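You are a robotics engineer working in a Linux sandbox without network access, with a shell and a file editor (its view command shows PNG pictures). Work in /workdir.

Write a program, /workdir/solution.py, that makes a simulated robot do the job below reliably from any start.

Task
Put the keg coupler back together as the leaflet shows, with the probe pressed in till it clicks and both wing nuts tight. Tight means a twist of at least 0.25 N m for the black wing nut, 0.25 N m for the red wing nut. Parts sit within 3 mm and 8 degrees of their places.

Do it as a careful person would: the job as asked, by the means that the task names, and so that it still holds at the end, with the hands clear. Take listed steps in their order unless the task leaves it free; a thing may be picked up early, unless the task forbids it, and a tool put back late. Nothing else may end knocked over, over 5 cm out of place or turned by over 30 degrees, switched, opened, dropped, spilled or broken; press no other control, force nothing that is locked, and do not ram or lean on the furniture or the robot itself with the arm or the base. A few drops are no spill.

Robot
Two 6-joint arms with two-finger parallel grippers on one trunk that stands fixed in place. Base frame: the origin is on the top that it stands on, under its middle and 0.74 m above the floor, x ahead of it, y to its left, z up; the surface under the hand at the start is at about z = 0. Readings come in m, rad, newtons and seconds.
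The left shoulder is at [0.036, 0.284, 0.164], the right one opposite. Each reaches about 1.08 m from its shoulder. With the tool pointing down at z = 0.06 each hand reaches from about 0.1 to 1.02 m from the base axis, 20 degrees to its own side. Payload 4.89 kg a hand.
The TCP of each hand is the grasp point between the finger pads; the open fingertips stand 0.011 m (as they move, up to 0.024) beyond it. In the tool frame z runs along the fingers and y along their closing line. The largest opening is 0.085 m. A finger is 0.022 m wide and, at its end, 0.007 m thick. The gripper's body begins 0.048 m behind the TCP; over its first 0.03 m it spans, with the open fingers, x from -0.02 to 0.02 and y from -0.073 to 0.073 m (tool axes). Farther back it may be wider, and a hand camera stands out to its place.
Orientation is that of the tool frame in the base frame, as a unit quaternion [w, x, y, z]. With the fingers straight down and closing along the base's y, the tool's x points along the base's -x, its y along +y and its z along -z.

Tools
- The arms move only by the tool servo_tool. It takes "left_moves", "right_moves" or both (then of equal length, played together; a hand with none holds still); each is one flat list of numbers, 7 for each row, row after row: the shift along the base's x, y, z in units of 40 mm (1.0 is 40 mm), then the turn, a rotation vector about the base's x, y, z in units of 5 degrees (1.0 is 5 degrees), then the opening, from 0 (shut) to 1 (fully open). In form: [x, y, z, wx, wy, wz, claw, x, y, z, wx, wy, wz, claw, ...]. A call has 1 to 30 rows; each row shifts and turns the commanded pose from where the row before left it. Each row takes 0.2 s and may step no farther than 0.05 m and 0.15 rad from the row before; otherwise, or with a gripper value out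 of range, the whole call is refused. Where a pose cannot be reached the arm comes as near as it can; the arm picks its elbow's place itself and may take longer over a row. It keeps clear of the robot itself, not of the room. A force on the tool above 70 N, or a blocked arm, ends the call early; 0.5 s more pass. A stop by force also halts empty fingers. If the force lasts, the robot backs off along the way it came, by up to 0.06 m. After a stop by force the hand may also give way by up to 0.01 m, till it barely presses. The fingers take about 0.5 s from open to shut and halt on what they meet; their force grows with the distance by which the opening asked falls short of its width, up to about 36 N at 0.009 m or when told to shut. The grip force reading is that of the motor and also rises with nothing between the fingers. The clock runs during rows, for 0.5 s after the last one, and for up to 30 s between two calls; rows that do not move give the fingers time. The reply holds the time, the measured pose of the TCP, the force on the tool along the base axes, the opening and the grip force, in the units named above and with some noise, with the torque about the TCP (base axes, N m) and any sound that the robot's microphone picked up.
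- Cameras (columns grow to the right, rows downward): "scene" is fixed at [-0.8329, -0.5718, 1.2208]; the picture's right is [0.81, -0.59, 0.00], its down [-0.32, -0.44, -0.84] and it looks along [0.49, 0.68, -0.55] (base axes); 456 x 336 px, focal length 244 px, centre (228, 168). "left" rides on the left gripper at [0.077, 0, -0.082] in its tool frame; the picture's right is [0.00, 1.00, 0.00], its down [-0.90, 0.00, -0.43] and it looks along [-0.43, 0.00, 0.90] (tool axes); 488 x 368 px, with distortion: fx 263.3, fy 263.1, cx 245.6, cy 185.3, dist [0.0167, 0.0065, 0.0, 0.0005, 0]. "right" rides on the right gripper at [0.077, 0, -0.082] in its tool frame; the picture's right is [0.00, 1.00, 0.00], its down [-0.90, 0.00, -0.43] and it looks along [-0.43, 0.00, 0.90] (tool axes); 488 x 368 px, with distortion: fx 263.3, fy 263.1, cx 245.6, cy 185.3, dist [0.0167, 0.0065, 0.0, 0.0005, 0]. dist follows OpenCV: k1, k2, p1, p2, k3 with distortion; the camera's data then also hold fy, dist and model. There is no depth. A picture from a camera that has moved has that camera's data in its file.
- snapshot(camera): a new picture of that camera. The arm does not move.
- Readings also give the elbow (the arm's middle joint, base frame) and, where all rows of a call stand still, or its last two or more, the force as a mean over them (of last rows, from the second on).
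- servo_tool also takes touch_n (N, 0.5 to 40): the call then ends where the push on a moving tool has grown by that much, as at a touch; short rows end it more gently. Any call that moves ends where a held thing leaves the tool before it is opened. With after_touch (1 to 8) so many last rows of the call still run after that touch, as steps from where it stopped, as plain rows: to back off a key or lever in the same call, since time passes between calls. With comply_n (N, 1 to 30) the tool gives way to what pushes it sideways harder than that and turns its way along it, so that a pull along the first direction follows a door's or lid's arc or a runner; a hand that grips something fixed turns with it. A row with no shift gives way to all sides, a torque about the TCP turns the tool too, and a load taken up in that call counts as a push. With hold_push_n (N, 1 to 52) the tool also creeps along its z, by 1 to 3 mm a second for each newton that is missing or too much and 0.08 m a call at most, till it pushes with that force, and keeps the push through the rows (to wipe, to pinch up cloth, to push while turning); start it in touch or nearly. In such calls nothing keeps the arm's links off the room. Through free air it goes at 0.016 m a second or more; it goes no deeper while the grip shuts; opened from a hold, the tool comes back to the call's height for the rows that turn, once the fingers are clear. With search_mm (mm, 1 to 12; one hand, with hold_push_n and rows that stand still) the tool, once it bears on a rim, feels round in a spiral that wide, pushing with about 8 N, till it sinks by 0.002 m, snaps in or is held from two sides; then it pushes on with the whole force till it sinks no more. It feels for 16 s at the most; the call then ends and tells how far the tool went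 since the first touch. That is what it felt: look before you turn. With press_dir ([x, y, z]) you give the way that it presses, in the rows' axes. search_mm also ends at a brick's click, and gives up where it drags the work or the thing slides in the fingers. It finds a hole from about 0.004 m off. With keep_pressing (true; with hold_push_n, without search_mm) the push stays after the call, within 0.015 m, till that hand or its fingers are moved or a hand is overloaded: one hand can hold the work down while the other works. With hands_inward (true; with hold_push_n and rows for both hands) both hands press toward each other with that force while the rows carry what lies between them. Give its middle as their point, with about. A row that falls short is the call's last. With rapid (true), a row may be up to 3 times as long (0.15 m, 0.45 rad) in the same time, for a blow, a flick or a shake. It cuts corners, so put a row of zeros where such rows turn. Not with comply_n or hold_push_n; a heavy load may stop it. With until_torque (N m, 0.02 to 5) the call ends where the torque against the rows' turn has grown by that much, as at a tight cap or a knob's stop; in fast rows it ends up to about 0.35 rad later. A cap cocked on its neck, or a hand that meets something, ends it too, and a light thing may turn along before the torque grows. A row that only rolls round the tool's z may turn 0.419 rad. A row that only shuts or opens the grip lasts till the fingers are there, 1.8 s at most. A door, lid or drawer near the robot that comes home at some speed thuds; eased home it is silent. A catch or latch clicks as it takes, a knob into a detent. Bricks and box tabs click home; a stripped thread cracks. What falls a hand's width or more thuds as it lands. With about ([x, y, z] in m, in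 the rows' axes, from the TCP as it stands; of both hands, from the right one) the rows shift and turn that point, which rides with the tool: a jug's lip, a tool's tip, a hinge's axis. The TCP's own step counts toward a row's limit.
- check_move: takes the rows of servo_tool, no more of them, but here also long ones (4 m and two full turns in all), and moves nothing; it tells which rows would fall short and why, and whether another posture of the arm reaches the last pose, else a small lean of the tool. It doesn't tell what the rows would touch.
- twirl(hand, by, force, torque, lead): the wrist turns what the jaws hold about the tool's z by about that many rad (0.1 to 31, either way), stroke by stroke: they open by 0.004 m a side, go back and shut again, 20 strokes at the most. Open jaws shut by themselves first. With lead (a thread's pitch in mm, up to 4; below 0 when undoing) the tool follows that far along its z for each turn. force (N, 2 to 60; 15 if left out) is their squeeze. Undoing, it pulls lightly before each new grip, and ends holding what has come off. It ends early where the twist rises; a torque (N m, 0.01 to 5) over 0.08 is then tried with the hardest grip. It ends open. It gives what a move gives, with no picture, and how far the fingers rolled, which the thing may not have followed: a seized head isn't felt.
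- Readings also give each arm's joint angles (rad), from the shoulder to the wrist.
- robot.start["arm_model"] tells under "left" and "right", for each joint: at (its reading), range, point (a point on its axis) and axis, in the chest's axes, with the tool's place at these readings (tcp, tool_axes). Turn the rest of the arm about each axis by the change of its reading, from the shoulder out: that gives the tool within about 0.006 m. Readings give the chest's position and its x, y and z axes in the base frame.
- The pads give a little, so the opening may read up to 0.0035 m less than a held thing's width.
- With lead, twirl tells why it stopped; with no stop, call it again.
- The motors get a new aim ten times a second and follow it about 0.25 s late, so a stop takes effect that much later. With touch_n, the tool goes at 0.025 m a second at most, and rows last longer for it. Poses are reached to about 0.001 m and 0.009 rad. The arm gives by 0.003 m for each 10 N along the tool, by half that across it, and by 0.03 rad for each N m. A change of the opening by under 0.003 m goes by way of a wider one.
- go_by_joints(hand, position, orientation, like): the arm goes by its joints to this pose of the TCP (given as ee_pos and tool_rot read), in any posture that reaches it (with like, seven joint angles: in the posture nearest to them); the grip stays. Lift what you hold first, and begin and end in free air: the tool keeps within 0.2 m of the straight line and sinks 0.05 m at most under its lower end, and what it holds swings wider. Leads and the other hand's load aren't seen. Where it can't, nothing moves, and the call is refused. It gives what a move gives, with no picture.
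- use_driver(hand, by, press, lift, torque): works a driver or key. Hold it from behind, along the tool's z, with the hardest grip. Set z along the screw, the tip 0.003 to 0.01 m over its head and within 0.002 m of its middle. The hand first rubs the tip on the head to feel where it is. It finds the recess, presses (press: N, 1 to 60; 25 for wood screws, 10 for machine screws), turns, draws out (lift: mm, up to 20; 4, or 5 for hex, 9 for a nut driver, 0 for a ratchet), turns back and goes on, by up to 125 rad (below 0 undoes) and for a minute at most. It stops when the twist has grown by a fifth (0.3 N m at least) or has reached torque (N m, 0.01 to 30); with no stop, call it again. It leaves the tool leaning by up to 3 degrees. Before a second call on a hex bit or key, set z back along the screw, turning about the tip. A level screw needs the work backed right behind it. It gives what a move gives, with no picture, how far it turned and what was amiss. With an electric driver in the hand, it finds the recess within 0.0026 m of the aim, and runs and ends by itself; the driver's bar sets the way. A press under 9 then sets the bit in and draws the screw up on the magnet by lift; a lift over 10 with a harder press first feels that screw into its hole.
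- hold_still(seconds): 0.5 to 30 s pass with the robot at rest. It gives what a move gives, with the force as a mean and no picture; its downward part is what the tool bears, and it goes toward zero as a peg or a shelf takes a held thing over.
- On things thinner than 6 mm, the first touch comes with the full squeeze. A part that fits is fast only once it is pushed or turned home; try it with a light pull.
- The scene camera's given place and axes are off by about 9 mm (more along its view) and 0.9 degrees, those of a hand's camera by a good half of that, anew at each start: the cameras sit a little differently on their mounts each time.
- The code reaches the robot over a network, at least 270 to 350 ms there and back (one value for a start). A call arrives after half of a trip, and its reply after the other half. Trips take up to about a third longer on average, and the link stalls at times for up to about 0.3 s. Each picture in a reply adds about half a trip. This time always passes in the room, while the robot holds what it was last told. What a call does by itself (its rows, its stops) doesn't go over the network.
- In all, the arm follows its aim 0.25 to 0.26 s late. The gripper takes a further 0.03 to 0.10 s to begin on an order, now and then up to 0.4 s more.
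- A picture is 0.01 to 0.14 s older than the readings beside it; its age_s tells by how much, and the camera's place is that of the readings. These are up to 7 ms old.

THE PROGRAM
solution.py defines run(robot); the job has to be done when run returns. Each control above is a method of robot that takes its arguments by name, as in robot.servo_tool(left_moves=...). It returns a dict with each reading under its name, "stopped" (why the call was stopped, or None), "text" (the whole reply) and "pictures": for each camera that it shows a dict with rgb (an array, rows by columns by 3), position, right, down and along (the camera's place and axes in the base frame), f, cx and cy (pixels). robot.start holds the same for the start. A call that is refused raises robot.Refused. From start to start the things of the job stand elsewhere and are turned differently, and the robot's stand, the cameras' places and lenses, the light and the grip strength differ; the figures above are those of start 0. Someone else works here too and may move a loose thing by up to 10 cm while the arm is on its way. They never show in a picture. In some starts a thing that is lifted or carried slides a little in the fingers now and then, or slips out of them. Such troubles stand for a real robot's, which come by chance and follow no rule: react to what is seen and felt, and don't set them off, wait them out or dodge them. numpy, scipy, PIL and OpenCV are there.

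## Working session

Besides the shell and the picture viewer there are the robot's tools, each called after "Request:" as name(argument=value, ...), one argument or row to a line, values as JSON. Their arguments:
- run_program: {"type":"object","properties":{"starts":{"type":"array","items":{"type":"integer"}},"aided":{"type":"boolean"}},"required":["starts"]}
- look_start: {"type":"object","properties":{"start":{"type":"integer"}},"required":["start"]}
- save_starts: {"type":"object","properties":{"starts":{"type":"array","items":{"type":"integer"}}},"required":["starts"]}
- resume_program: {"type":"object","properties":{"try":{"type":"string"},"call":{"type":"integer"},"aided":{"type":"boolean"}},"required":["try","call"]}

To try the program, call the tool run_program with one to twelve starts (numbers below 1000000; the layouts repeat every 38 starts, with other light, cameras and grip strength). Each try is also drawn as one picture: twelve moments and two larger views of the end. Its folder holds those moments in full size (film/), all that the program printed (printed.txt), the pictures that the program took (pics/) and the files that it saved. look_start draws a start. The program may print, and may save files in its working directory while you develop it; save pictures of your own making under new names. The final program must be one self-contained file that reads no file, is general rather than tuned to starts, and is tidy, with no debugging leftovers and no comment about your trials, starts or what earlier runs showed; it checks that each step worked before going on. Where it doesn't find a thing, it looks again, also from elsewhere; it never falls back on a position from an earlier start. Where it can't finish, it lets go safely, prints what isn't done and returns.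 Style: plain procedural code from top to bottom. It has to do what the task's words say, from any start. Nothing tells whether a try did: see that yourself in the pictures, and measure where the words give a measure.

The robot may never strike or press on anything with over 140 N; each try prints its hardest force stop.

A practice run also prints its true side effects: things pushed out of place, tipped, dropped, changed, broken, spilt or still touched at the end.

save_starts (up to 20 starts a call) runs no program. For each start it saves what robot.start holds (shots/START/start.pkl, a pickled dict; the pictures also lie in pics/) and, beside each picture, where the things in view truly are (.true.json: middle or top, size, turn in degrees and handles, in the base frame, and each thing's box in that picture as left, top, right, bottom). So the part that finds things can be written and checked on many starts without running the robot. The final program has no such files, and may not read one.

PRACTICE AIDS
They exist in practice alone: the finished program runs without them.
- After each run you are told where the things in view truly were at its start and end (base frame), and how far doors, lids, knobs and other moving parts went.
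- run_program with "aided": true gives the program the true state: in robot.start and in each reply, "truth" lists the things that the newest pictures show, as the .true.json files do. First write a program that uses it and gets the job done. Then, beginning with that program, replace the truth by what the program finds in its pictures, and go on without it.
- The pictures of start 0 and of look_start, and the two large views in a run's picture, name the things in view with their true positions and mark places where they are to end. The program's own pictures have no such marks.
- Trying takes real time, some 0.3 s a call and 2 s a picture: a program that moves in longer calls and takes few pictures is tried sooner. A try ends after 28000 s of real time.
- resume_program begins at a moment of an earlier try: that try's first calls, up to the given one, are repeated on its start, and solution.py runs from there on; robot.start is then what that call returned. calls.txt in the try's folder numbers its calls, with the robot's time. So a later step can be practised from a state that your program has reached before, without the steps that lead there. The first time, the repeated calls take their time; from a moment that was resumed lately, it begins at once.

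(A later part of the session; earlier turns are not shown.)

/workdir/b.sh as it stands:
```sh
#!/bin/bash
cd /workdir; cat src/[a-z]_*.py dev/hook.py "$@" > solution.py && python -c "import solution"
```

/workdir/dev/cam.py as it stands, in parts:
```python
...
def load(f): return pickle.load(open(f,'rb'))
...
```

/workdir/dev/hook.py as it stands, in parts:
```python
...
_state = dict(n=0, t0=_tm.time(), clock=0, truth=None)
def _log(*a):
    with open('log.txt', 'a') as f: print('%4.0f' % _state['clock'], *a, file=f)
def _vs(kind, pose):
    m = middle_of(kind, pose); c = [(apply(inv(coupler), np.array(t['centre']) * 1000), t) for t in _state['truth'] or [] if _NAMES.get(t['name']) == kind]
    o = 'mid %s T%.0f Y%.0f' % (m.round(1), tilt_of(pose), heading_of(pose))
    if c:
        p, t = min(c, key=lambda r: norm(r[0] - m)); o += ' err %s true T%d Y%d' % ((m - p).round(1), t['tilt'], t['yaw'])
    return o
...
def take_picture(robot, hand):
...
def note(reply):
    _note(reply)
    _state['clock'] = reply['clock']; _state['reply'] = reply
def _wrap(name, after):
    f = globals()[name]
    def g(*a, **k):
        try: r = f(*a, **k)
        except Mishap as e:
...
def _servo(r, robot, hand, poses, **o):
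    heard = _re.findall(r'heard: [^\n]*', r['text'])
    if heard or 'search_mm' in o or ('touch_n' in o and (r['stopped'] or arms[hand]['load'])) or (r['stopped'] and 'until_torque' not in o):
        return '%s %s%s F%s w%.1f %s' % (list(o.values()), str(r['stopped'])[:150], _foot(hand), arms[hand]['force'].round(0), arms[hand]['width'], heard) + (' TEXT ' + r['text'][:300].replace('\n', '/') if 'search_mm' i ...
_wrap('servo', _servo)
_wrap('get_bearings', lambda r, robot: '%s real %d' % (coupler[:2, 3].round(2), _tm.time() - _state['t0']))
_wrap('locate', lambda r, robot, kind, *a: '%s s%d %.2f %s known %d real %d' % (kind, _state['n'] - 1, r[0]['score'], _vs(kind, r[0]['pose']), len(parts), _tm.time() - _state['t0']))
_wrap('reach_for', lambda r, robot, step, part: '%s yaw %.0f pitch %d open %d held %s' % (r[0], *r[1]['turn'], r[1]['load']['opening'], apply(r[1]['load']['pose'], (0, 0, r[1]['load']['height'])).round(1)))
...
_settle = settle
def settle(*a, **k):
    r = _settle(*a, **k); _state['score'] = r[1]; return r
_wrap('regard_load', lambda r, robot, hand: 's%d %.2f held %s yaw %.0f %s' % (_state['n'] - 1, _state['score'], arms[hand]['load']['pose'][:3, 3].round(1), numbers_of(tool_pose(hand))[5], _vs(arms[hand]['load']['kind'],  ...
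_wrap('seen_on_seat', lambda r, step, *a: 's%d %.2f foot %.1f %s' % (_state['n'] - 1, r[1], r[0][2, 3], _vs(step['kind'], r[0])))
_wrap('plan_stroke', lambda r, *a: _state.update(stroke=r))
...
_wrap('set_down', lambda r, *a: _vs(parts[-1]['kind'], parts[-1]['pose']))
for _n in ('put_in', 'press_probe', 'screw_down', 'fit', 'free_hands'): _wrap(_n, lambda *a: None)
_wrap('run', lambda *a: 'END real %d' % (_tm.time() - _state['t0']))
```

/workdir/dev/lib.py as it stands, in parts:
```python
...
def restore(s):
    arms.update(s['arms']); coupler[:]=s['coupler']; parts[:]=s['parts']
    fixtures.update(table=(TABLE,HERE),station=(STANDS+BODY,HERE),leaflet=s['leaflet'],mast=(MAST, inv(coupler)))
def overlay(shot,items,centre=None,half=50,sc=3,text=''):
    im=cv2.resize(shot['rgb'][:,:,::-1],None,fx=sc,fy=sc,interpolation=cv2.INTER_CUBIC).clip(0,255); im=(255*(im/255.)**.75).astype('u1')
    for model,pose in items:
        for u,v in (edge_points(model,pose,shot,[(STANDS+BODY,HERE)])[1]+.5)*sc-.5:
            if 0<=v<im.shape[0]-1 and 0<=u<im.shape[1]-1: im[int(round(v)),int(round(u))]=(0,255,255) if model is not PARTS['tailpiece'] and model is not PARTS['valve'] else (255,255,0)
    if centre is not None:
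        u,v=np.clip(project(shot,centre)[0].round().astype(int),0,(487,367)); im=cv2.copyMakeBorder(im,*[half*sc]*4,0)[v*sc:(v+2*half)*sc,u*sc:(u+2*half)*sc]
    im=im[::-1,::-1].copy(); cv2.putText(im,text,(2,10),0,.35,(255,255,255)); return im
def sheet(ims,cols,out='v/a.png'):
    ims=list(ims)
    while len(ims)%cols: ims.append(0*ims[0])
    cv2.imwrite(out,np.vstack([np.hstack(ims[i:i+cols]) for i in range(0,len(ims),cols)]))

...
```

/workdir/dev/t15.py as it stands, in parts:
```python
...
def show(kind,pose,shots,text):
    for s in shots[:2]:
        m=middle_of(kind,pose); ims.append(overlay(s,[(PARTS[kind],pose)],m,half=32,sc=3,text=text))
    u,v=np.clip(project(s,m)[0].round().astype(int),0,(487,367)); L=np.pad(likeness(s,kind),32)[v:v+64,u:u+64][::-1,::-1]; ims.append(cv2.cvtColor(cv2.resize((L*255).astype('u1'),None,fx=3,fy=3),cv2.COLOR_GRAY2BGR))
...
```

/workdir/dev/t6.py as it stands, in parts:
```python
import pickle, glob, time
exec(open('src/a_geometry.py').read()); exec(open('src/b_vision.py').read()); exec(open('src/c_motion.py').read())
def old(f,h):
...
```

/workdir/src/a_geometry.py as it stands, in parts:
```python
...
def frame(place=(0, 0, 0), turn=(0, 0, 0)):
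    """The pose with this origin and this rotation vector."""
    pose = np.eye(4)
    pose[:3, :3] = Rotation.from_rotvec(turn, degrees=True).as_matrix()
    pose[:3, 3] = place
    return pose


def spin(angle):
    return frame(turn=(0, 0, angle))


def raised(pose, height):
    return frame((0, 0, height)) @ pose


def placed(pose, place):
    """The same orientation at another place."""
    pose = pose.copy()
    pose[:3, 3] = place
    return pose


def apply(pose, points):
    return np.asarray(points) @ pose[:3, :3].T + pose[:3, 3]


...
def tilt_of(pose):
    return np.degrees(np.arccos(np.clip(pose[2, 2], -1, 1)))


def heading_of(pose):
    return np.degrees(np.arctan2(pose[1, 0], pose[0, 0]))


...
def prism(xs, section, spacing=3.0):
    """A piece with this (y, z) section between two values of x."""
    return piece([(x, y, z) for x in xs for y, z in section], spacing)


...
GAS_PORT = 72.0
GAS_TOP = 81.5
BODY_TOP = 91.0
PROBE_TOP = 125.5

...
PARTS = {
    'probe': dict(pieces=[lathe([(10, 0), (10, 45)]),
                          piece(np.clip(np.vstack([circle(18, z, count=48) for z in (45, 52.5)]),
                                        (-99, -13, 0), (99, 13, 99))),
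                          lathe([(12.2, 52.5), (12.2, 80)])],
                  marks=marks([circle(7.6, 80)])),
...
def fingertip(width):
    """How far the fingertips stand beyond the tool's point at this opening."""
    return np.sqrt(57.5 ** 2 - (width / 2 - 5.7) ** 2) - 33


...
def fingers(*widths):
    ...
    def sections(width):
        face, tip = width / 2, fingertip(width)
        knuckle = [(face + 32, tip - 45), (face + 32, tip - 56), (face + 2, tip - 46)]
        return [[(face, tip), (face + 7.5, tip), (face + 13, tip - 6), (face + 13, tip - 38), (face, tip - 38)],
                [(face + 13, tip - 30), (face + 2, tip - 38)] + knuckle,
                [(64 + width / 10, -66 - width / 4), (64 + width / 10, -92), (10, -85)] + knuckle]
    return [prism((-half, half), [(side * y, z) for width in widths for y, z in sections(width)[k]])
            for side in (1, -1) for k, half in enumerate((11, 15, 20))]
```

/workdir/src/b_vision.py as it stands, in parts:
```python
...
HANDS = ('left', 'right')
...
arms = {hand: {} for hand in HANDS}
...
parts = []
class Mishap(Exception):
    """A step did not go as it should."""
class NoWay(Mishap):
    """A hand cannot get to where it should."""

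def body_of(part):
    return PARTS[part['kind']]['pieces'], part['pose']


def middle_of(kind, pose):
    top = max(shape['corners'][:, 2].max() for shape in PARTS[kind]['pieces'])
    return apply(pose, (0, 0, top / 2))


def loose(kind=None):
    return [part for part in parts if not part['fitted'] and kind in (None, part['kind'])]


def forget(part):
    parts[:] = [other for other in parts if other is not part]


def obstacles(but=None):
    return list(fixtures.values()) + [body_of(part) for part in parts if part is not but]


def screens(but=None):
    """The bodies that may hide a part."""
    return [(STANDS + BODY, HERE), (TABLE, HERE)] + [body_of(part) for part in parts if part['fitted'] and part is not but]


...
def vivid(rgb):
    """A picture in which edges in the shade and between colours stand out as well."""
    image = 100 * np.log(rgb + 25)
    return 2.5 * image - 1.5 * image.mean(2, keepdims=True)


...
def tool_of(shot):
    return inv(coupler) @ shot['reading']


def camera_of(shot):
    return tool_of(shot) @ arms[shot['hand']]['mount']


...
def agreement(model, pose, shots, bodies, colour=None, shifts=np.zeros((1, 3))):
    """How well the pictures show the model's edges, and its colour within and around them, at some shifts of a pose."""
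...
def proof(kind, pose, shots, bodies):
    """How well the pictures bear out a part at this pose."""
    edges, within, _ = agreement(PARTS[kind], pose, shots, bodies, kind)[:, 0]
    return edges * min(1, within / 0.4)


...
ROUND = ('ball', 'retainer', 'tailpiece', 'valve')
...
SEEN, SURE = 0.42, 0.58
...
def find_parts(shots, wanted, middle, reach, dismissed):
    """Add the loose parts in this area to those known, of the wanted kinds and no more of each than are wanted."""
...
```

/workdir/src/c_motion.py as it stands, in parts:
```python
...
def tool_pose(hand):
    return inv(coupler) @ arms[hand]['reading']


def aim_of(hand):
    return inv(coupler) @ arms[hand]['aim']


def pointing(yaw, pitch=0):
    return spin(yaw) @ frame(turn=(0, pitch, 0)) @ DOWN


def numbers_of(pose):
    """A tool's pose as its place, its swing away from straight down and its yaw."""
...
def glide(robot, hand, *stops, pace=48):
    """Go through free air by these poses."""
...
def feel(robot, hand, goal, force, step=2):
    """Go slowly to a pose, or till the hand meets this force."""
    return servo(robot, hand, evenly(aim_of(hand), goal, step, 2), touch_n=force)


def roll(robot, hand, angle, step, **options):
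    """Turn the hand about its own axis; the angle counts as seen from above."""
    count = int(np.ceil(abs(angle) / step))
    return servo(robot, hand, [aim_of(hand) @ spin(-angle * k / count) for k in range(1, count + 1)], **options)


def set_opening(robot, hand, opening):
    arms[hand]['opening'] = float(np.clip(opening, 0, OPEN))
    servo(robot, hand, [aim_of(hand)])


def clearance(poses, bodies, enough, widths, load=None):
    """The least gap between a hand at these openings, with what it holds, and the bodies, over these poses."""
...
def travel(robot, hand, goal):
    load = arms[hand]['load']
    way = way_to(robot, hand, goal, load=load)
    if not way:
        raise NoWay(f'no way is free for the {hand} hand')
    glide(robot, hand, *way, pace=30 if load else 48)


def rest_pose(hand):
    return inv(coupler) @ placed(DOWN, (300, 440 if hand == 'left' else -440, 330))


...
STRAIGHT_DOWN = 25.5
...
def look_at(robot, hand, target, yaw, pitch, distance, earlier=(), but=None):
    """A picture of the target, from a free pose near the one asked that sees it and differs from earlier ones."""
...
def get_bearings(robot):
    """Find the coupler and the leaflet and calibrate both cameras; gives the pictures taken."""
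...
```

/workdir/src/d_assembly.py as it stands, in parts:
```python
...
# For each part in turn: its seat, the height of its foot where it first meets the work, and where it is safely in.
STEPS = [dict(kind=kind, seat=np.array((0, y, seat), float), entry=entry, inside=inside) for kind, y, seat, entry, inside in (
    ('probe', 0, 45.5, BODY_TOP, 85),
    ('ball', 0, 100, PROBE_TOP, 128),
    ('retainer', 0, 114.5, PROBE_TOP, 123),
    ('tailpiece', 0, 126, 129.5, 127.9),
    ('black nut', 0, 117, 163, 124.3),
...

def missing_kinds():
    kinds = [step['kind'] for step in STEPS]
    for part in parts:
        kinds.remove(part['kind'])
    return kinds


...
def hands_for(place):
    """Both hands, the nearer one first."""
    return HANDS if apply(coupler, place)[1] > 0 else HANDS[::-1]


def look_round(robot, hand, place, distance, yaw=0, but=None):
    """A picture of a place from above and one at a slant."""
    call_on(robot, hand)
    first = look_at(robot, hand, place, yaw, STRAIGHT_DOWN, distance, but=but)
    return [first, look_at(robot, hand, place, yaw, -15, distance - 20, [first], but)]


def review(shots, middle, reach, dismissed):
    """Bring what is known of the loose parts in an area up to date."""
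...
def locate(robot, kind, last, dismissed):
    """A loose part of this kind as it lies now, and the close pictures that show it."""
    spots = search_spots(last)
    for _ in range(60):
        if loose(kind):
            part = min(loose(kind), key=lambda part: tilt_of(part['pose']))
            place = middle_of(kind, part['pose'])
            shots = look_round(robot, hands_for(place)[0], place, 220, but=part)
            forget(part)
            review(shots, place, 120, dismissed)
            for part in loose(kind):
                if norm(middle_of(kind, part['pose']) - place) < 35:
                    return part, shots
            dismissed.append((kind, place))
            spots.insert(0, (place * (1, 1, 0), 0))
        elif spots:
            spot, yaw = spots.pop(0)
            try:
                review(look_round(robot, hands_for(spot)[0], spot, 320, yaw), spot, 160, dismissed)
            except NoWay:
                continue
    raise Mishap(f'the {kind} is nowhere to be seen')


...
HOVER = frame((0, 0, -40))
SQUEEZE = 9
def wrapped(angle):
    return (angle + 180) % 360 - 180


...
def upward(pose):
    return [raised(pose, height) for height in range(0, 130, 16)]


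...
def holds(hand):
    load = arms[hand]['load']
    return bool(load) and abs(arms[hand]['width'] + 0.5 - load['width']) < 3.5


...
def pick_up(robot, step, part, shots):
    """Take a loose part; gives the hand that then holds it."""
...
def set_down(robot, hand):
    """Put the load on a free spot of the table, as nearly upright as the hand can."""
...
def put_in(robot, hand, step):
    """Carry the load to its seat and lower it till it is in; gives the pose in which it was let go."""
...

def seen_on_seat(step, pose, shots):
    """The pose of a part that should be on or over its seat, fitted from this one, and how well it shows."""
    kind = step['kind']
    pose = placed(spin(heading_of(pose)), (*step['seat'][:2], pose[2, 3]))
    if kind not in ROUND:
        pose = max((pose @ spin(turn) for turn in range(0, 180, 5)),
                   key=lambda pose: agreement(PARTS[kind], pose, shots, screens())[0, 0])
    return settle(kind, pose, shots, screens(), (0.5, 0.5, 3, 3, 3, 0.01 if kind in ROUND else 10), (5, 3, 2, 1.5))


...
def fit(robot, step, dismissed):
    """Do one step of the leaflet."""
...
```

```bash
cd /workdir; head -20 runs/021_start1/log.txt | cut -c1-260; echo; cut -c1-330 runs/021_start7/log.txt | head -100
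```

```text
  97 get_bearings [315.28  -9.73] real 108
 131 locate probe s15 0.72 mid [-194.6  -66.    40. ] T0 Y118 err [0.8 0.7 0. ] true T0 Y117 known 8 real 156
 136 reach_for right yaw 15 pitch 0 open 36 held [-0.  -0.  14.1]
 150 pick_up w24.0 held [ 0.3  0.  82. ]
 156 regard_load s17 0.24 held [-0.1  0.3 82.7] yaw -13 mid [  0.   -1.3 151.3] T1 Y90 err [ 1.3 -0.1 -0.7] true T1 Y89
 162 servo [3] None foot [-0.6  0.1 82.8] F[-0. -0. -2.] w23.6 []
 166 servo [20] None foot [ 1.5  0.4 52.1] F[ 3. -2. 13.] w23.6 []
 171 seen_on_seat s18 0.61 foot 52.8 mid [ 0.  -0.3 92.8] T1 Y93 err [ 0.3 -0.  -0.2] true T1 Y93
 179 servo [28] stopped in row 18 (right hand): the force on the tool changed by as much as was asked; the commanded pose now lies on the row's line, as far along as  tcp [  0.   -0.2 150.3] F[1. 0. 2.] w10.1 ['heard: snap']
 183 seen_on_seat s19 0.56 foot 45.1 mid [-0.1 -0.3 85.1] T1 Y87 err [ 0.2 -0.  -0.9] true T0 Y93
 194 locate ball s21 0.73 mid [ -46.9 -228.9    5.9] T0 Y0 err [ 1.   0.2 -0.1] true T0 Y-107 known 8 real 232
 198 reach_for right yaw 0 pitch 0 open 24 held [ 0.   0.  20.5]
 211 pick_up w12.1 held [ 0.2 -0.  27. ]
 217 MISHAP in regard_load : the ball sits askew in the hand s23
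 226 servo [3] stopped in row 12 (right hand): the force on the tool changed by as much as was asked; the commanded pose now lies on the row's line, as far along as  foot [-125.7 -149.7   -0. ] F[0. 1. 1.] w12.1 []
 229 set_down mid [-125.7 -149.7    5.9] T0 Y-0 err [-125.4 -149.5 -148.1] true T2 Y-107
 239 locate ball s25 0.56 mid [-125.5 -149.6    5.9] T0 Y0 err [ 1.2  0.4 -0.1] true T2 Y-107 known 8 real 286
 244 reach_for right yaw 0 pitch 0 open 24 held [ 0.   0.  20.5]
 257 pick_up w12.2 held [ 0.3  0.  27. ]
 263 MISHAP in regard_load : the ball sits askew in the hand s27

 102 get_bearings [315.3   40.21] real 111
 146 locate probe s15 0.68 mid [  40.6 -326.3   40. ] T0 Y150 err [ 0.2 -0.   0. ] true T0 Y148 known 8 real 182
 156 reach_for right yaw 30 pitch 0 open 36 held [ 0.  -0.  14.1]
 169 pick_up w24.3 held [-1.1  0.  82.7]
 176 regard_load s17 0.24 held [-1.3 -0.1 83.3] yaw -30 mid [ -0.7   0.3 153. ] T0 Y89 err [ 0.6 -0.5 -1. ] true T1 Y89
 182 servo [3] stopped in row 8 (right hand): the force on the tool changed by as much as was asked; the commanded pose now lies on the row's line, as far along as t foot [ 1.1  0.9 89.7] F[ 1. -1. -0.] w24.3 []
 186 servo [6, 4, [0, 0, -1]] stopped in row 3 (right hand): it sank and bears again, or is held from two sides; the commanded pose is now the measured one foot [ 0.3  0.1 65.2] F[0. 0. 0.] w24.3 []
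 189 servo [20] None foot [ 0.7 -0.3 52.9] F[-1. -1.  7.] w24.3 []
 194 seen_on_seat s18 0.65 foot 53.9 mid [-0.3 -0.4 93.9] T1 Y89 err [ 0.  -0.2  0.9] true T0 Y88
 202 servo [28] stopped in row 18 (right hand): the force on the tool changed by as much as was asked; the commanded pose now lies on the row's line, as far along as  tcp [  0.2  -0.4 150.4] F[ 0. -0.  1.] w9.2 ['heard: snap']
 206 seen_on_seat s19 0.61 foot 46.4 mid [-0.2 -0.5 86.4] T1 Y-93 err [ 0.1 -0.3  0.4] true T0 Y88
 218 locate ball s21 0.55 mid [ -83.9 -241.     5.9] T0 Y0 err [ 0.6  0.1 -0.1] true T0 Y48 known 8 real 266
 222 reach_for right yaw 0 pitch 0 open 24 held [ 0.   0.  20.5]
 235 pick_up w12.0 held [ 0.3  0.  26.1]
 242 regard_load s23 0.04 held [-0.   0.1 26.8] yaw -0 mid [  0.7  -0.2 152.9] T0 Y-0 err [ 1.   0.  -0.1] true T2 Y48
 247 servo [3] stopped in row 7 (right hand): the force on the tool changed by as much as was asked; the commanded pose now lies on the row's line, as far along as t foot [ -0.7   0.6 123.4] F[-1.  0. -1.] w12.0 []
 256 seen_on_seat s24 0.00 foot 100.0 mid [  0.   0. 106.] T0 Y-0 err [-0.7  0.2 -0. ] true T16 Y47
 267 locate retainer s26 0.75 mid [  41.8 -108.4    7.5] T0 Y0 err [ 0.1 -0.2 -0.5] true T0 Y151 known 8 real 324
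 272 reach_for right yaw -15 pitch 0 open 33 held [ 0.  -0.  19.8]
 285 pick_up w20.3 held [ 0.7 -0.  33.7]
 291 regard_load s28 0.66 held [ 0.3 -0.  32.5] yaw -0 mid [ -0.5  -0.6 157. ] T2 Y13 err [-0.2 -0.4  1. ] true T0 Y166
 296 servo [3] stopped in row 7 (right hand): the force on the tool changed by as much as was asked; the commanded pose now lies on the row's line, as far along as t foot [ -0.7   0.4 124.1] F[-0. -1.  0.] w20.3 []
 302 servo [6, 4, [0, 0, -1]] stopped in row 3 (right hand): it sank and bears again, or is held from two sides; the commanded pose is now the measured one foot [ -1.1  -1.1 118. ] F[-0.  1.  1.] w20.5 []
 307 seen_on_seat s29 0.72 foot 116.0 mid [  0.1  -1.  123.5] T4 Y13 err [-0.6  0.2  0.5] true T1 Y143
 325 locate tailpiece s31 0.67 mid [ 82.7 -35.9  18.5] T0 Y0 err [0.  0.4 0.5] true T0 Y-20 known 8 real 389
 330 reach_for left yaw 15 pitch 0 open 22 held [-0.   0.  17.5]
 343 pick_up w10.7 held [-0.   0.  39.4]
 348 regard_load s33 0.60 held [-0.1  0.2 39.2] yaw 0 mid [  0.5  -0.1 169.4] T1 Y-15 err [-0.2  0.1  0.4] true T0 Y-35
 353 servo [3] stopped in row 8 (left hand): the force on the tool changed by as much as was asked; the commanded pose now lies on the row's line, as far along as th foot [  0.5   0.8 127.2] F[-0. -0.  1.] w10.7 []
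 359 seen_on_seat s34 0.74 foot 128.5 mid [  0.1  -0.2 147. ] T0 Y-15 err [-0.6  0.   2. ] true T1 Y-35
 370 locate black nut s36 0.67 mid [87.  88.6 12. ] T0 Y20 err [ 0.2 -0.1 -0. ] true T0 Y-160 known 8 real 441
 376 reach_for left yaw 20 pitch 0 open 46 held [ 0.   0.  17.4]
 389 pick_up w33.9 held [-0.3 -0.  29. ]
 395 regard_load s38 0.59 held [-0.8  0.1 30. ] yaw 0 mid [ -0.    0.9 197.9] T3 Y0 err [ 1.3  0.1 -1.1] true T0 Y-179
 406 servo [3] stopped in row 3 (left hand): the force on the tool changed by as much as was asked; the commanded pose now lies on the row's line, as far along as th foot [ -0.4  -0.1 123.7] F[ 0.  1. -1.] w33.9 []
 413 seen_on_seat s39 0.58 foot 120.6 mid [ -0.3   0.  132.6] T2 Y0 err [ 1.   0.3 -2.4] true T1 Y-180
 428 stroke 30..-105 ended -105 twist 0.00
 430 seen_on_seat s40 0.52 foot 121.3 mid [ -0.2  -0.6 133.3] T1 Y45 err [ 0.1 -0.4 -0.7] true T0 Y45
 447 stroke 72..-105 ended -105 twist 0.00
 449 seen_on_seat s41 0.50 foot 121.2 mid [  0.1  -1.2 133.2] T0 Y49 err [ 0.5 -0.   0.2] true T1 Y-132
 466 stroke 78..-105 ended -105 twist 0.00
 468 seen_on_seat s42 0.52 foot 119.3 mid [ -0.3  -0.6 131.3] T2 Y-134 err [-0.  -0.4 -0.7] true T0 Y45
 486 stroke 75..-105 ended -105 twist 0.00
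 487 seen_on_seat s43 0.53 foot 118.4 mid [ -0.   -0.6 130.4] T1 Y-135 err [ 0.3 -0.4 -0.6] true T0 Y-135
 505 stroke 72..-105 ended -105 twist 0.00
 506 seen_on_seat s44 0.54 foot 117.8 mid [ -0.1  -0.5 129.8] T1 Y-132 err [ 0.2 -0.3 -0.2] true T0 Y48
 524 stroke 75..-105 ended -105 twist 0.00
 525 seen_on_seat s45 0.52 foot 116.9 mid [ -0.2  -0.4 128.9] T1 Y-132 err [ 0.1 -0.2 -0.1] true T0 Y-132
 564 stroke 78..-105 ended -84 twist 0.71
 565 seen_on_seat s46 0.53 foot 115.5 mid [ -0.2  -0.8 127.5] T4 Y-42 err [ 0.1 -0.6 -1.5] true T0 Y138
 579 locate valve s48 0.77 mid [-174.1    6.2   10.5] T0 Y0 err [ 0.2  0.3 -0.5] true T0 Y99 known 8 real 715
 585 reach_for left yaw 0 pitch 0 open 33 held [-0.   0.  19.8]
 598 pick_up w20.9 held [ 0.1  0.  39.5]
 605 regard_load s50 0.63 held [-0.5  0.1 39.4] yaw -30 mid [ -0.2  71.7 114.3] T1 Y-29 err [ 0.  -0.1  0.3] true T0 Y69
 611 servo [3] stopped in row 15 (left hand): the force on the tool changed by as much as was asked; the commanded pose now lies on the row's line, as far along as t foot [-0.2 71.4 68.9] F[ 0.  0. -0.] w20.9 []
 617 seen_on_seat s51 0.74 foot 66.3 mid [-0.1 72.  76.8] T2 Y-29 err [0.1 0.2 0.8] true T0 Y51
 628 locate tailpiece s53 0.71 mid [ 70.9 190.8  18.5] T0 Y0 err [0.1 0.1 0.5] true T0 Y92 known 8 real 771
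 632 reach_for left yaw 0 pitch 0 open 22 held [-0.   0.  17.5]
 646 pick_up w10.9 held [-0.3  0.  40.1]
 651 regard_load s55 0.63 held [-0.4  0.1 39.9] yaw 0 mid [  0.5  72.4 127. ] T1 Y-1 err [-0.2  0.6  1. ] true T1 Y92
 656 servo [3] stopped in row 9 (left hand): the force on the tool changed by as much as was asked; the commanded pose now lies on the row's line, as far along as th foot [-0.  71.4 83. ] F[1. 0. 1.] w10.9 []
 662 seen_on_seat s56 0.64 foot 82.5 mid [ -0.1  71.8 101. ] T0 Y-1 err [ 0.1  0.  -0. ] true T0 Y92
 679 locate red nut s58 0.69 mid [ -92.4 -121.1   12. ] T0 Y39 err [-0.  0. -0.] true T0 Y40 known 8 real 824
 685 reach_for right yaw 39 pitch 0 open 46 held [-0.  -0.  17.4]
 698 pick_up w34.4 held [-0.1 -0.  28.6]
 706 regard_load s60 0.64 held [-0.7 -0.1 30.3] yaw -60 mid [ -0.3  72.3 152.5] T0 Y-59 err [-0.1 -0.5 -1.5] true T0 Y-59
 718 servo [3] stopped in row 5 (right hand): the force on the tool changed by as much as was asked; the commanded pose now lies on the row's line, as far along as t foot [ 0.  71.4 76.8] F[0. 0. 1.] w34.4 []
 725 seen_on_seat s61 0.65 foot 76.5 mid [-0.  71.9 88.5] T1 Y-58 err [ 0.2  0.1 -1.5] true T0 Y-59
 741 stroke 105..30 ended 30 twist 0.00
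 743 seen_on_seat s62 0.63 foot 75.9 mid [ 0.4 71.7 87.9] T1 Y45 err [ 0.7 -0.1 -2.1] true T0 Y-134
 757 stroke 75..30 ended 30 twist 0.00
 758 seen_on_seat s63 0.60 foot 76.7 mid [ 0.2 71.9 88.7] T2 Y-178 err [ 0.4  0.2 -1.3] true T0 Y-179
 758 MISHAP in plan_stroke : there is no room to turn the red nut s63
1426 MISHAP in locate : the red nut is nowhere to be seen s131
2116 MISHAP in locate : the red nut is nowhere to be seen s199
2808 MISHAP in locate : the red nut is nowhere to be seen s267
3541 MISHAP in locate : the red nut is nowhere to be seen s339
3572 run END real 4574
```

```bash
cd /workdir && cat > dev/show.py <<'E'
# usage: show.py cols half sc run:n[:what] ...   what: load | kind name | none
exec(open('dev/lib.py').read())
cols,half,sc=map(int,sys.argv[1:4]); ims=[]
for a in sys.argv[4:]:
    d,n,*w=a.split(':'); w=w[0] if w else 'load'
    s=pickle.load(open('runs/%s/s%03d.pkl'%(d,int(n)),'rb')); s['rgb']=s['rgb'].astype('f'); s['vivid']=vivid(s['rgb']); restore(s)
    L=arms[s['hand']]['load']
    if w=='load' and L:
        pose=tool_of(s)@L['pose']; items=[(PARTS[L['kind']],pose)]; c=middle_of(L['kind'],pose); txt=str(agreement(PARTS[L['kind']],pose,[s],screens(),L['kind'])[:,0].round(2))
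    elif w.isdigit():
        st=STEPS[int(w)]; pose=frame(st['seat']); items=[(PARTS[st['kind']],pose)]; c=middle_of(st['kind'],pose); txt=str(agreement(PARTS[st['kind']],pose,[s],screens(),st['kind'])[:,0].round(2))
    else:
        items=[(PARTS[p['kind']],p['pose']) for p in parts] if w=='parts' else []; C=camera_of(s); c=apply(C,(0,0,100)) if w!='tip' else apply(tool_of(s),(0,0,30)); txt=''
    ims.append(overlay(s,items,c if half else None,half=half,sc=sc,text=a[-14:]+' '+txt))
sheet(ims,cols)
E
python dev/show.py 3 75 3 021_start1:23 021_start3:23 021_start7:23 021_start1:17 021_start7:17 021_start7:24:1
```

```text
(no output)
```

View /workdir/v/a.png

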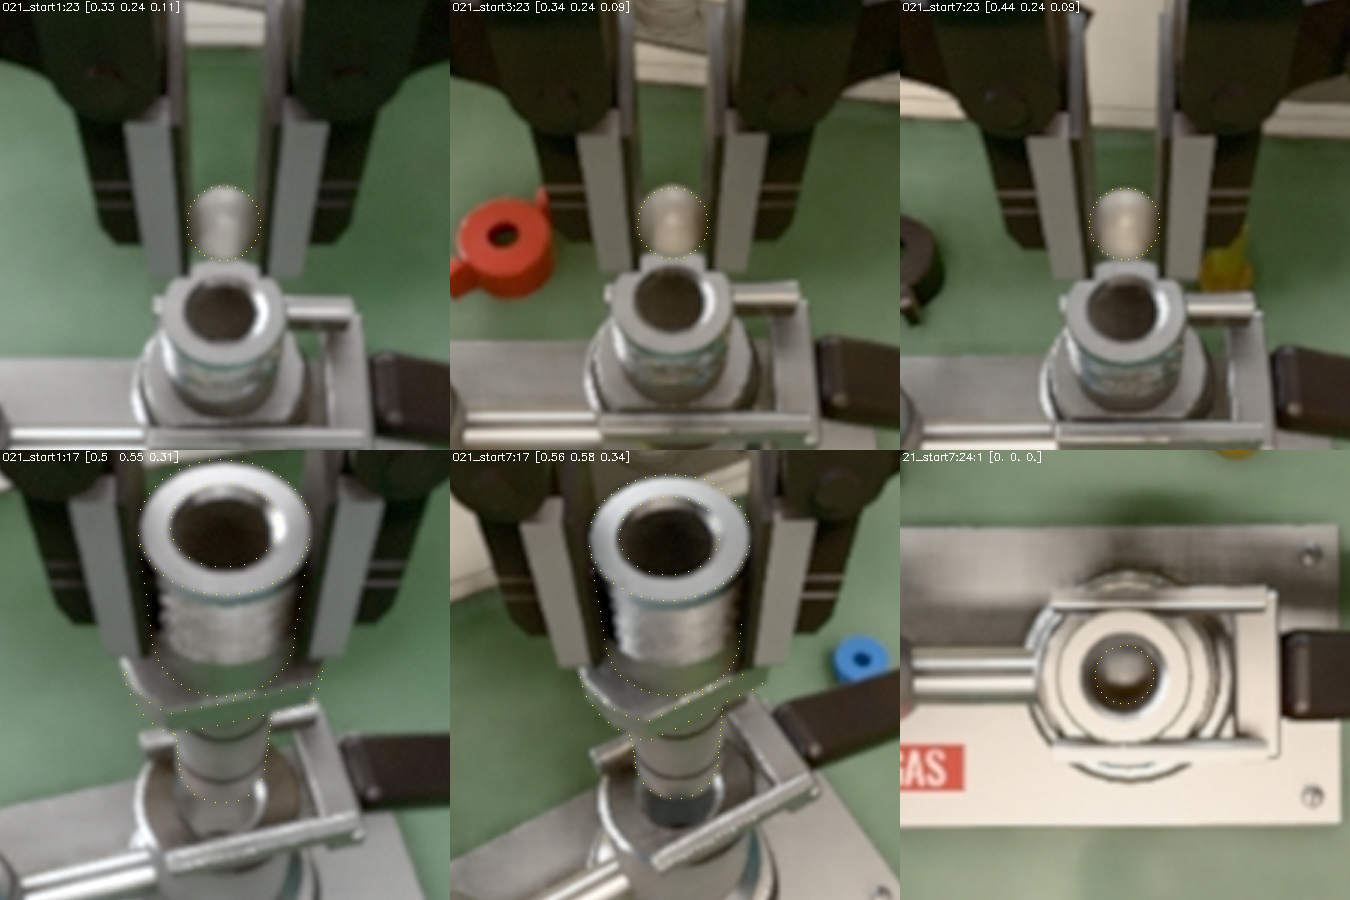

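```bash
cd /workdir && python - <<'E'
s=open('src/a_geometry.py').read()
s=s.replace('''                [(64 + width / 10, -66 - width / 4), (64 + width / 10, -92), (10, -85)] + knuckle]
    return [prism((-half, half), [(side * y, z) for width in widths for y, z in sections(width)[k]])
            for side in (1, -1) for k, half in enumerate((11, 15, 20))]''','''                [(64 + width / 10, -66 - width / 4), (64 + width / 10, -92), (10, -85)] + knuckle,
                [(face + 14, tip - 46), (face + 8, tip - 38), (face + 1, tip - 44), (7, -85), (25, -90)]]
    return [prism((-half, half), [(side * y, z) for width in widths for y, z in sections(width)[k]])
            for side in (1, -1) for k, half in enumerate((11, 14, 15, 20))]''')
s=s.replace("PROBE_TOP = 125.5","PROBE_TOP = 125.8")
open('src/a_geometry.py','w').write(s)

s=open('src/b_vision.py').read()
s=s.replace('''    edges, within, _ = agreement(PARTS[kind], pose, shots, bodies, kind)[:, 0]
    return edges * min(1, within / 0.4)''','''    edges, within, _ = agreement(PARTS[kind], pose, shots, bodies, kind)[:, 0]
    return edges * min(1, within / (0.4 if pose[2, 3] < 40 else 0.1))''')
open('src/b_vision.py','w').write(s)

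s=open('src/d_assembly.py').read()
i=s.index("STEPS = ["); j=s.index("def missing_kinds")
s=s[:i]+'''STEPS = [dict(kind=kind, seat=np.array((0, y, seat), float), entry=entry, inside=inside, part=None, done=False)
         for kind, y, seat, entry, inside in (
    ('probe', 0, 45.8, BODY_TOP, 85),
    ('ball', 0, 100, PROBE_TOP, 128),
    ('retainer', 0, 115, PROBE_TOP, 123),
    ('tailpiece', 0, 126.5, 130, 128.3),
    ('black nut', 0, 117, 163.5, 124.5),
    ('valve', GAS_PORT, 65.5, GAS_TOP, 77),
    ('tailpiece', GAS_PORT, 83, 86.5, 84.8),
    ('red nut', GAS_PORT, 73, 120, 80.3))]


'''+s[j:]
s=s.replace('''            forget(part)
            review(shots, place, 120, dismissed)
''','''            if part['pose'][2, 3] < 40:
                forget(part)
            review(shots, place, 120, dismissed)
''')
s=s.replace("raise Mishap(f'the {kind} is nowhere to be seen')","raise Lost(f'the {kind} is nowhere to be seen')")
s=s.replace("    for _ in range(60):\n        if loose(kind):","    for _ in range(50):\n        if loose(kind):")
i=s.index("def seen_on_seat(")
s=s[:i]+'''# ---------------------------------------------------------------- checking a seat

def seen_on_seat(step, shots):
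    """Fit the pose of a part that has been put in to these pictures; gives how well it shows."""
    kind, part = step['kind'], step['part']
    bodies = screens(part)
    pose = placed(spin(heading_of(part['pose'])), (*step['seat'][:2], part['pose'][2, 3]))
    if kind.endswith('nut'):
        pose = max((pose @ spin(turn) for turn in range(0, 180, 5)),
                   key=lambda pose: agreement(PARTS[kind], pose, shots, bodies)[0, 0])
    spreads = 0.3, 0.3, 3, 3, 3, 0.01 if kind in ROUND else 10
    part['pose'], score = max((settle(kind, raised(pose, height), shots, bodies, spreads, (4, 3, 2, 1.5))
                               for height in (0, -2, 3)), key=lambda fit: fit[1])
    return score


def sits_well(step, above=2.5):
    pose = step['part']['pose']
    offset = pose[:3, 3] - step['seat']
    return norm(offset[:2]) < 2.5 and -3 < offset[2] < above and tilt_of(pose) < 7


def check_seat(robot, hand, step, above=2.5, shots=()):
    """Make sure that a part is on its seat, or at most so far above it; if not, it counts as loose again."""
    kind, part = step['kind'], step['part']
    if shots and seen_on_seat(step, shots) > SEEN and sits_well(step, above):
        return
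    shots = look_round(robot, hand, middle_of(kind, frame(step['seat'])), 160, but=part)
    part['pose'] = placed(part['pose'], step['seat'])
    if seen_on_seat(step, shots) > SEEN and sits_well(step, above):
        return
    step.update(part=None, done=False)
    forget(part)
    perches = [placed(spin(heading) @ frame(turn=(0, tilt, 0)), step['seat'] + (0, 0, height))
               for height in np.linspace(0, step['entry'] - step['seat'][2], 5)
               for tilt in (0, 12, 25) for heading in range(0, 360, 30)]
    perches.sort(key=lambda pose: -proof(kind, pose, shots, screens()))
    pose, score = max((settle(kind, pose, shots, screens(), (4, 4, 4, 10, 10, 10), (6, 4, 3, 2, 1.5)) for pose in perches[:10]),
                      key=lambda fit: fit[1])
    if score > SEEN:
        parts.append(dict(kind=kind, pose=pose, fitted=False, score=score))
    raise Mishap(f'the {kind} is not on its seat')


def look_into_probe(robot, hand):
    return look_at(robot, hand, (0, 0, PROBE_TOP), 0, STRAIGHT_DOWN, 130, but=STEPS[0]['part'])


def press_probe(robot, hand, step):
    """Press on the probe's top with the fingertips till it clicks."""
    opening = 10
    tool = placed(pointing(np.clip(numbers_of(aim_of(hand))[5], -90, 90)), (0, 0, PROBE_TOP + fingertip(opening)))
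    arms[hand]['opening'] = opening
    travel(robot, hand, raised(tool, 40))
    glide(robot, hand, raised(tool, step['part']['pose'][2, 3] - step['seat'][2] + 8), pace=20)
    feel(robot, hand, raised(tool, -12), 28)
    proud = tool_pose(hand)[2, 3] - tool[2, 3]
    glide(robot, hand, raised(tool, 40), pace=20)
    step['part']['pose'] = placed(step['part']['pose'], step['seat'] + (0, 0, proud))
    if abs(proud) > 1.2:
        raise Mishap('the probe does not go home')


# ---------------------------------------------------------------- screwing a nut down

NUT_WIDTH = 34
NUT_OPENING = 41
# The twist in N m that a nut is given, and the least that will do where the hand cannot give more.
TIGHT, TIGHT_ENOUGH = 0.55, 0.33


def nut_grip(step, yaw):
    return placed(pointing(yaw), (*step['seat'][:2], step['part']['pose'][2, 3] + 6.5 + fingertip(NUT_WIDTH)))


def plan_stroke(hand, step):
    """The yaws at which the longest free clockwise stroke begins and ends, with the fingers between the wings."""
    bodies = obstacles(step['part'])
    yaws = np.arange(105, -166, -3) if hand == 'left' else np.arange(165, -106, -3)
    turns = [clearance([nut_grip(step, yaw)], bodies, 2, (NUT_WIDTH,)) >= 2 for yaw in yaws] + [False]
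    opens = [clearance(upward(nut_grip(step, yaw))[:3], bodies, 1.5, (NUT_WIDTH, NUT_OPENING)) >= 1.5 for yaw in yaws]
    strokes = []
    for first, start in enumerate(yaws):
        askew = abs(wrapped(2 * (start - heading_of(step['part']['pose'])))) / 2
        if askew <= 30 and opens[first]:
            strokes += [(start - yaws[last] - askew / 2, start, yaws[last])
                        for last in range(first + 1, turns.index(False, first)) if opens[last]]
    if not strokes:
        raise NoWay(f'there is no room to turn the {step["kind"]}')
    return max(strokes)[1:]


def stroke(robot, hand, step):
    """Grip the nut, turn it as far as the hand can or till it is tight, and let go; gives the twist reached."""
    arm = arms[hand]
    start, end = plan_stroke(hand, step)
    if abs(turn := start - numbers_of(aim_of(hand))[5]) > 10:
        roll(robot, hand, turn, 20)
    glide(robot, hand, raised(nut_grip(step, start), 22), pace=20)
    if feel(robot, hand, nut_grip(step, start), 8, step=5)['stopped']:
        raise Mishap(f'the fingers met the {step["kind"]}')
    set_opening(robot, hand, NUT_WIDTH - SQUEEZE)
    twist = 0
    if roll(robot, hand, end - start, 15, hold_push_n=5, until_torque=0.25)['stopped']:
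        while (twist := max(twist, abs(arm['twist']))) < TIGHT and (left := numbers_of(aim_of(hand))[5] - end) > 2:
            roll(robot, hand, -min(left, 4 + 25 * (TIGHT - abs(arm['twist']))), 6)
        if abs(arm['twist']) > 0.1:
            roll(robot, hand, 20 * abs(arm['twist']), 8)
    set_opening(robot, hand, NUT_OPENING)
    glide(robot, hand, raised(nut_grip(step, numbers_of(aim_of(hand))[5]), 26), pace=20)
    return twist


def screw_down(robot, hand, step):
    """Turn the nut, stroke by stroke, till it is tight; gives the last picture of it."""
    arms[hand]['opening'] = NUT_OPENING
    travel(robot, hand, raised(nut_grip(step, np.clip(numbers_of(aim_of(hand))[5], -90, 90)), 40))
    twists = [0]
    for _ in range(24):
        shot = take_picture(robot, hand)
        if seen_on_seat(step, [shot]) < 0.7 * SEEN:
            raise Mishap(f'the {step["kind"]} is not seen on its thread')
        if max(twists) >= TIGHT or sum(twist >= TIGHT_ENOUGH for twist in twists) > 2:
            return shot
        twists.append(stroke(robot, hand, step))
    raise Mishap(f'the {step["kind"]} does not get tight')


# ---------------------------------------------------------------- the job

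def do_step(robot, step, dismissed):
    """Do one step of the leaflet, or what is left of it, and check it."""
    kind = step['kind']
    if step['part']:
        hand, shots = hands_for(step['seat'])[0], []
    else:
        part, shots = locate(robot, kind, tool_pose(step.get('hand', 'left'))[:3, 3] * (1, 1, 0), dismissed)
        hand = step['hand'] = pick_up(robot, step, part, shots)
        pose = put_in(robot, hand, step)
        height = pose[2, 3] if kind == 'probe' or kind.endswith('nut') else step['seat'][2]
        step['part'] = dict(kind=kind, pose=placed(pose, (*step['seat'][:2], height)), fitted=True)
        parts.append(step['part'])
        shots = [take_picture(robot, hand)]
    if kind == 'probe':
        check_seat(robot, hand, step, 14, shots)
        press_probe(robot, hand, step)
        step['shot'] = look_into_probe(robot, hand)
    elif kind == 'ball':
        look_into_probe(robot, hand)
    elif kind.endswith('nut'):
        check_seat(robot, hand, step, 10, shots)
        check_seat(robot, hand, step, shots=[screw_down(robot, hand, step)])
    else:
        check_seat(robot, hand, step, shots=shots)
    step['done'] = True


def free_hands(robot):
    """Put down whatever is held, or else let go and draw back."""
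    for hand in HANDS:
        if holds(hand):
            set_down(robot, hand)
        elif tool_pose(hand)[2, 3] < 200 or arms[hand]['load']:
            arms[hand]['load'] = None
            set_opening(robot, hand, arms[hand]['width'] + 7)
            glide(robot, hand, aim_of(hand) @ HOVER, pace=20)


def run(robot):
    shots = get_bearings(robot)
    dismissed = []
    find_parts(shots, missing_kinds(), apply(inv(coupler), (260, 0, 0))[:2], (290, 520), dismissed)
    mishaps = 0
    while (left := [step for step in STEPS if not step['done']]) and mishaps < 8:
        try:
            do_step(robot, left[0], dismissed)
        except Mishap as mishap:
            print(mishap)
            mishaps += 1
            free_hands(robot)
            if isinstance(mishap, Lost):
                break
    for hand in HANDS:
        travel(robot, hand, rest_pose(hand))
'''
open('src/d_assembly.py','w').write(s)
s=open('src/b_vision.py').read()
s=s.replace('''def body_of(part):''','''class Lost(Mishap):
    """A part cannot be found."""


def body_of(part):''')
open('src/b_vision.py','w').write(s)

s=open('dev/hook.py').read()
s=s.replace("""_wrap('seen_on_seat', lambda r, step, *a: 's%d %.2f foot %.1f %s' % (_state['n'] - 1, r[1], r[0][2, 3], _vs(step['kind'], r[0])))""","""_wrap('seen_on_seat', lambda r, step, *a: 's%d %.2f foot %.1f %s' % (_state['n'] - 1, r, step['part']['pose'][2, 3], _vs(step['kind'], step['part']['pose'])))""")
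s=s.replace("'screw_down', 'fit',","'screw_down', 'do_step', 'check_seat',")
s=s.replace("""    _state['clock'] = reply['clock']; _state['reply'] = reply
""","""    _state['clock'] = reply['clock']; _state['reply'] = reply
    if reply['clock'] > _CAP: raise _Cap()
class _Cap(Exception): pass
_CAP = 1400
""")
s=s.replace("str(r['stopped'])[:150]","_re.sub(r'stopped in row \\d+ \\(\\w+ hand\\): |; the commanded pose.*|the force on the tool changed by as much as was', '', str(r['stopped']))[:150]")
s=s.replace("""_wrap('run', lambda *a: 'END real %d' % (_tm.time() - _state['t0']))""","""_run = run
def run(robot):
    try: _run(robot)
    except _Cap: print('CAP')
    except Exception:
        import traceback; _log(traceback.format_exc()); print('CRASH', traceback.format_exc()[-150:])
    _log('END real %d' % (_tm.time() - _state['t0']), [s['done'] for s in STEPS].count(True))""")
s=s.replace("""def settle(*a, **k):
    r = _settle(*a, **k); _state['score'] = r[1]; return r""","""def settle(*a, **k):
    r = _settle(*a, **k); _state['score'] = max(r[1], _state.get('score', 0) if _state.get('sn') == _state['n'] else 0); _state['sn'] = _state['n']; return r""")
s=s.replace("r[0]['score']","r[0].get('score', 0)")
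open('dev/hook.py','w').write(s)
E
./b.sh; cat > dev/t21.py <<'E'
exec(open('dev/lib.py').read())
s=pickle.load(open('runs/021_start7/s063.pkl','rb')); restore(s)
for bh in (138,120,90):
  [p for p in parts if p['kind']=='black nut'][0]['pose']=frame((0,0,117),(0,0,bh))
  for h in range(0,180,30):
    STEPS[7]['part']=dict(kind='red nut',pose=frame((0,72,75),(0,0,h)))
    o=[]
    for hand in HANDS:
        try: o.append(tuple(map(int,plan_stroke(hand,STEPS[7]))))
        except Mishap: o.append(None)
    print(bh,h,o,end=' | ')
  print()
E
time python dev/t21.py
```

```text
138 0 [(30, 27), (30, 27)] | 138 30 [(60, 27), (60, 27)] | 138 60 [(90, 27), (90, 27)] | 138 90 [(-60, -153), (117, 27)] | 138 120 [(-42, -153), (138, 27)] | 138 150 [(-42, -153), (138, 27)] | 
120 0 [(30, 27), (30, 27)] | 120 30 [(60, 27), (60, 27)] | 120 60 [(90, 27), (90, 27)] | 120 90 [(-60, -153), (117, 27)] | 120 120 [(-42, -153), (138, 27)] | 120 150 [(-42, -153), (138, 27)] | 
90 0 [(-27, -153), (153, 27)] | 90 30 [(60, 27), (60, 27)] | 90 60 [(90, 27), (90, 27)] | 90 90 [(-60, -153), (117, 27)] | 90 120 [(-30, -153), (147, 27)] | 90 150 [(-27, -153), (153, 27)] | 
real	0m19.753s
user	0m19.803s
sys	0m0.036s
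```

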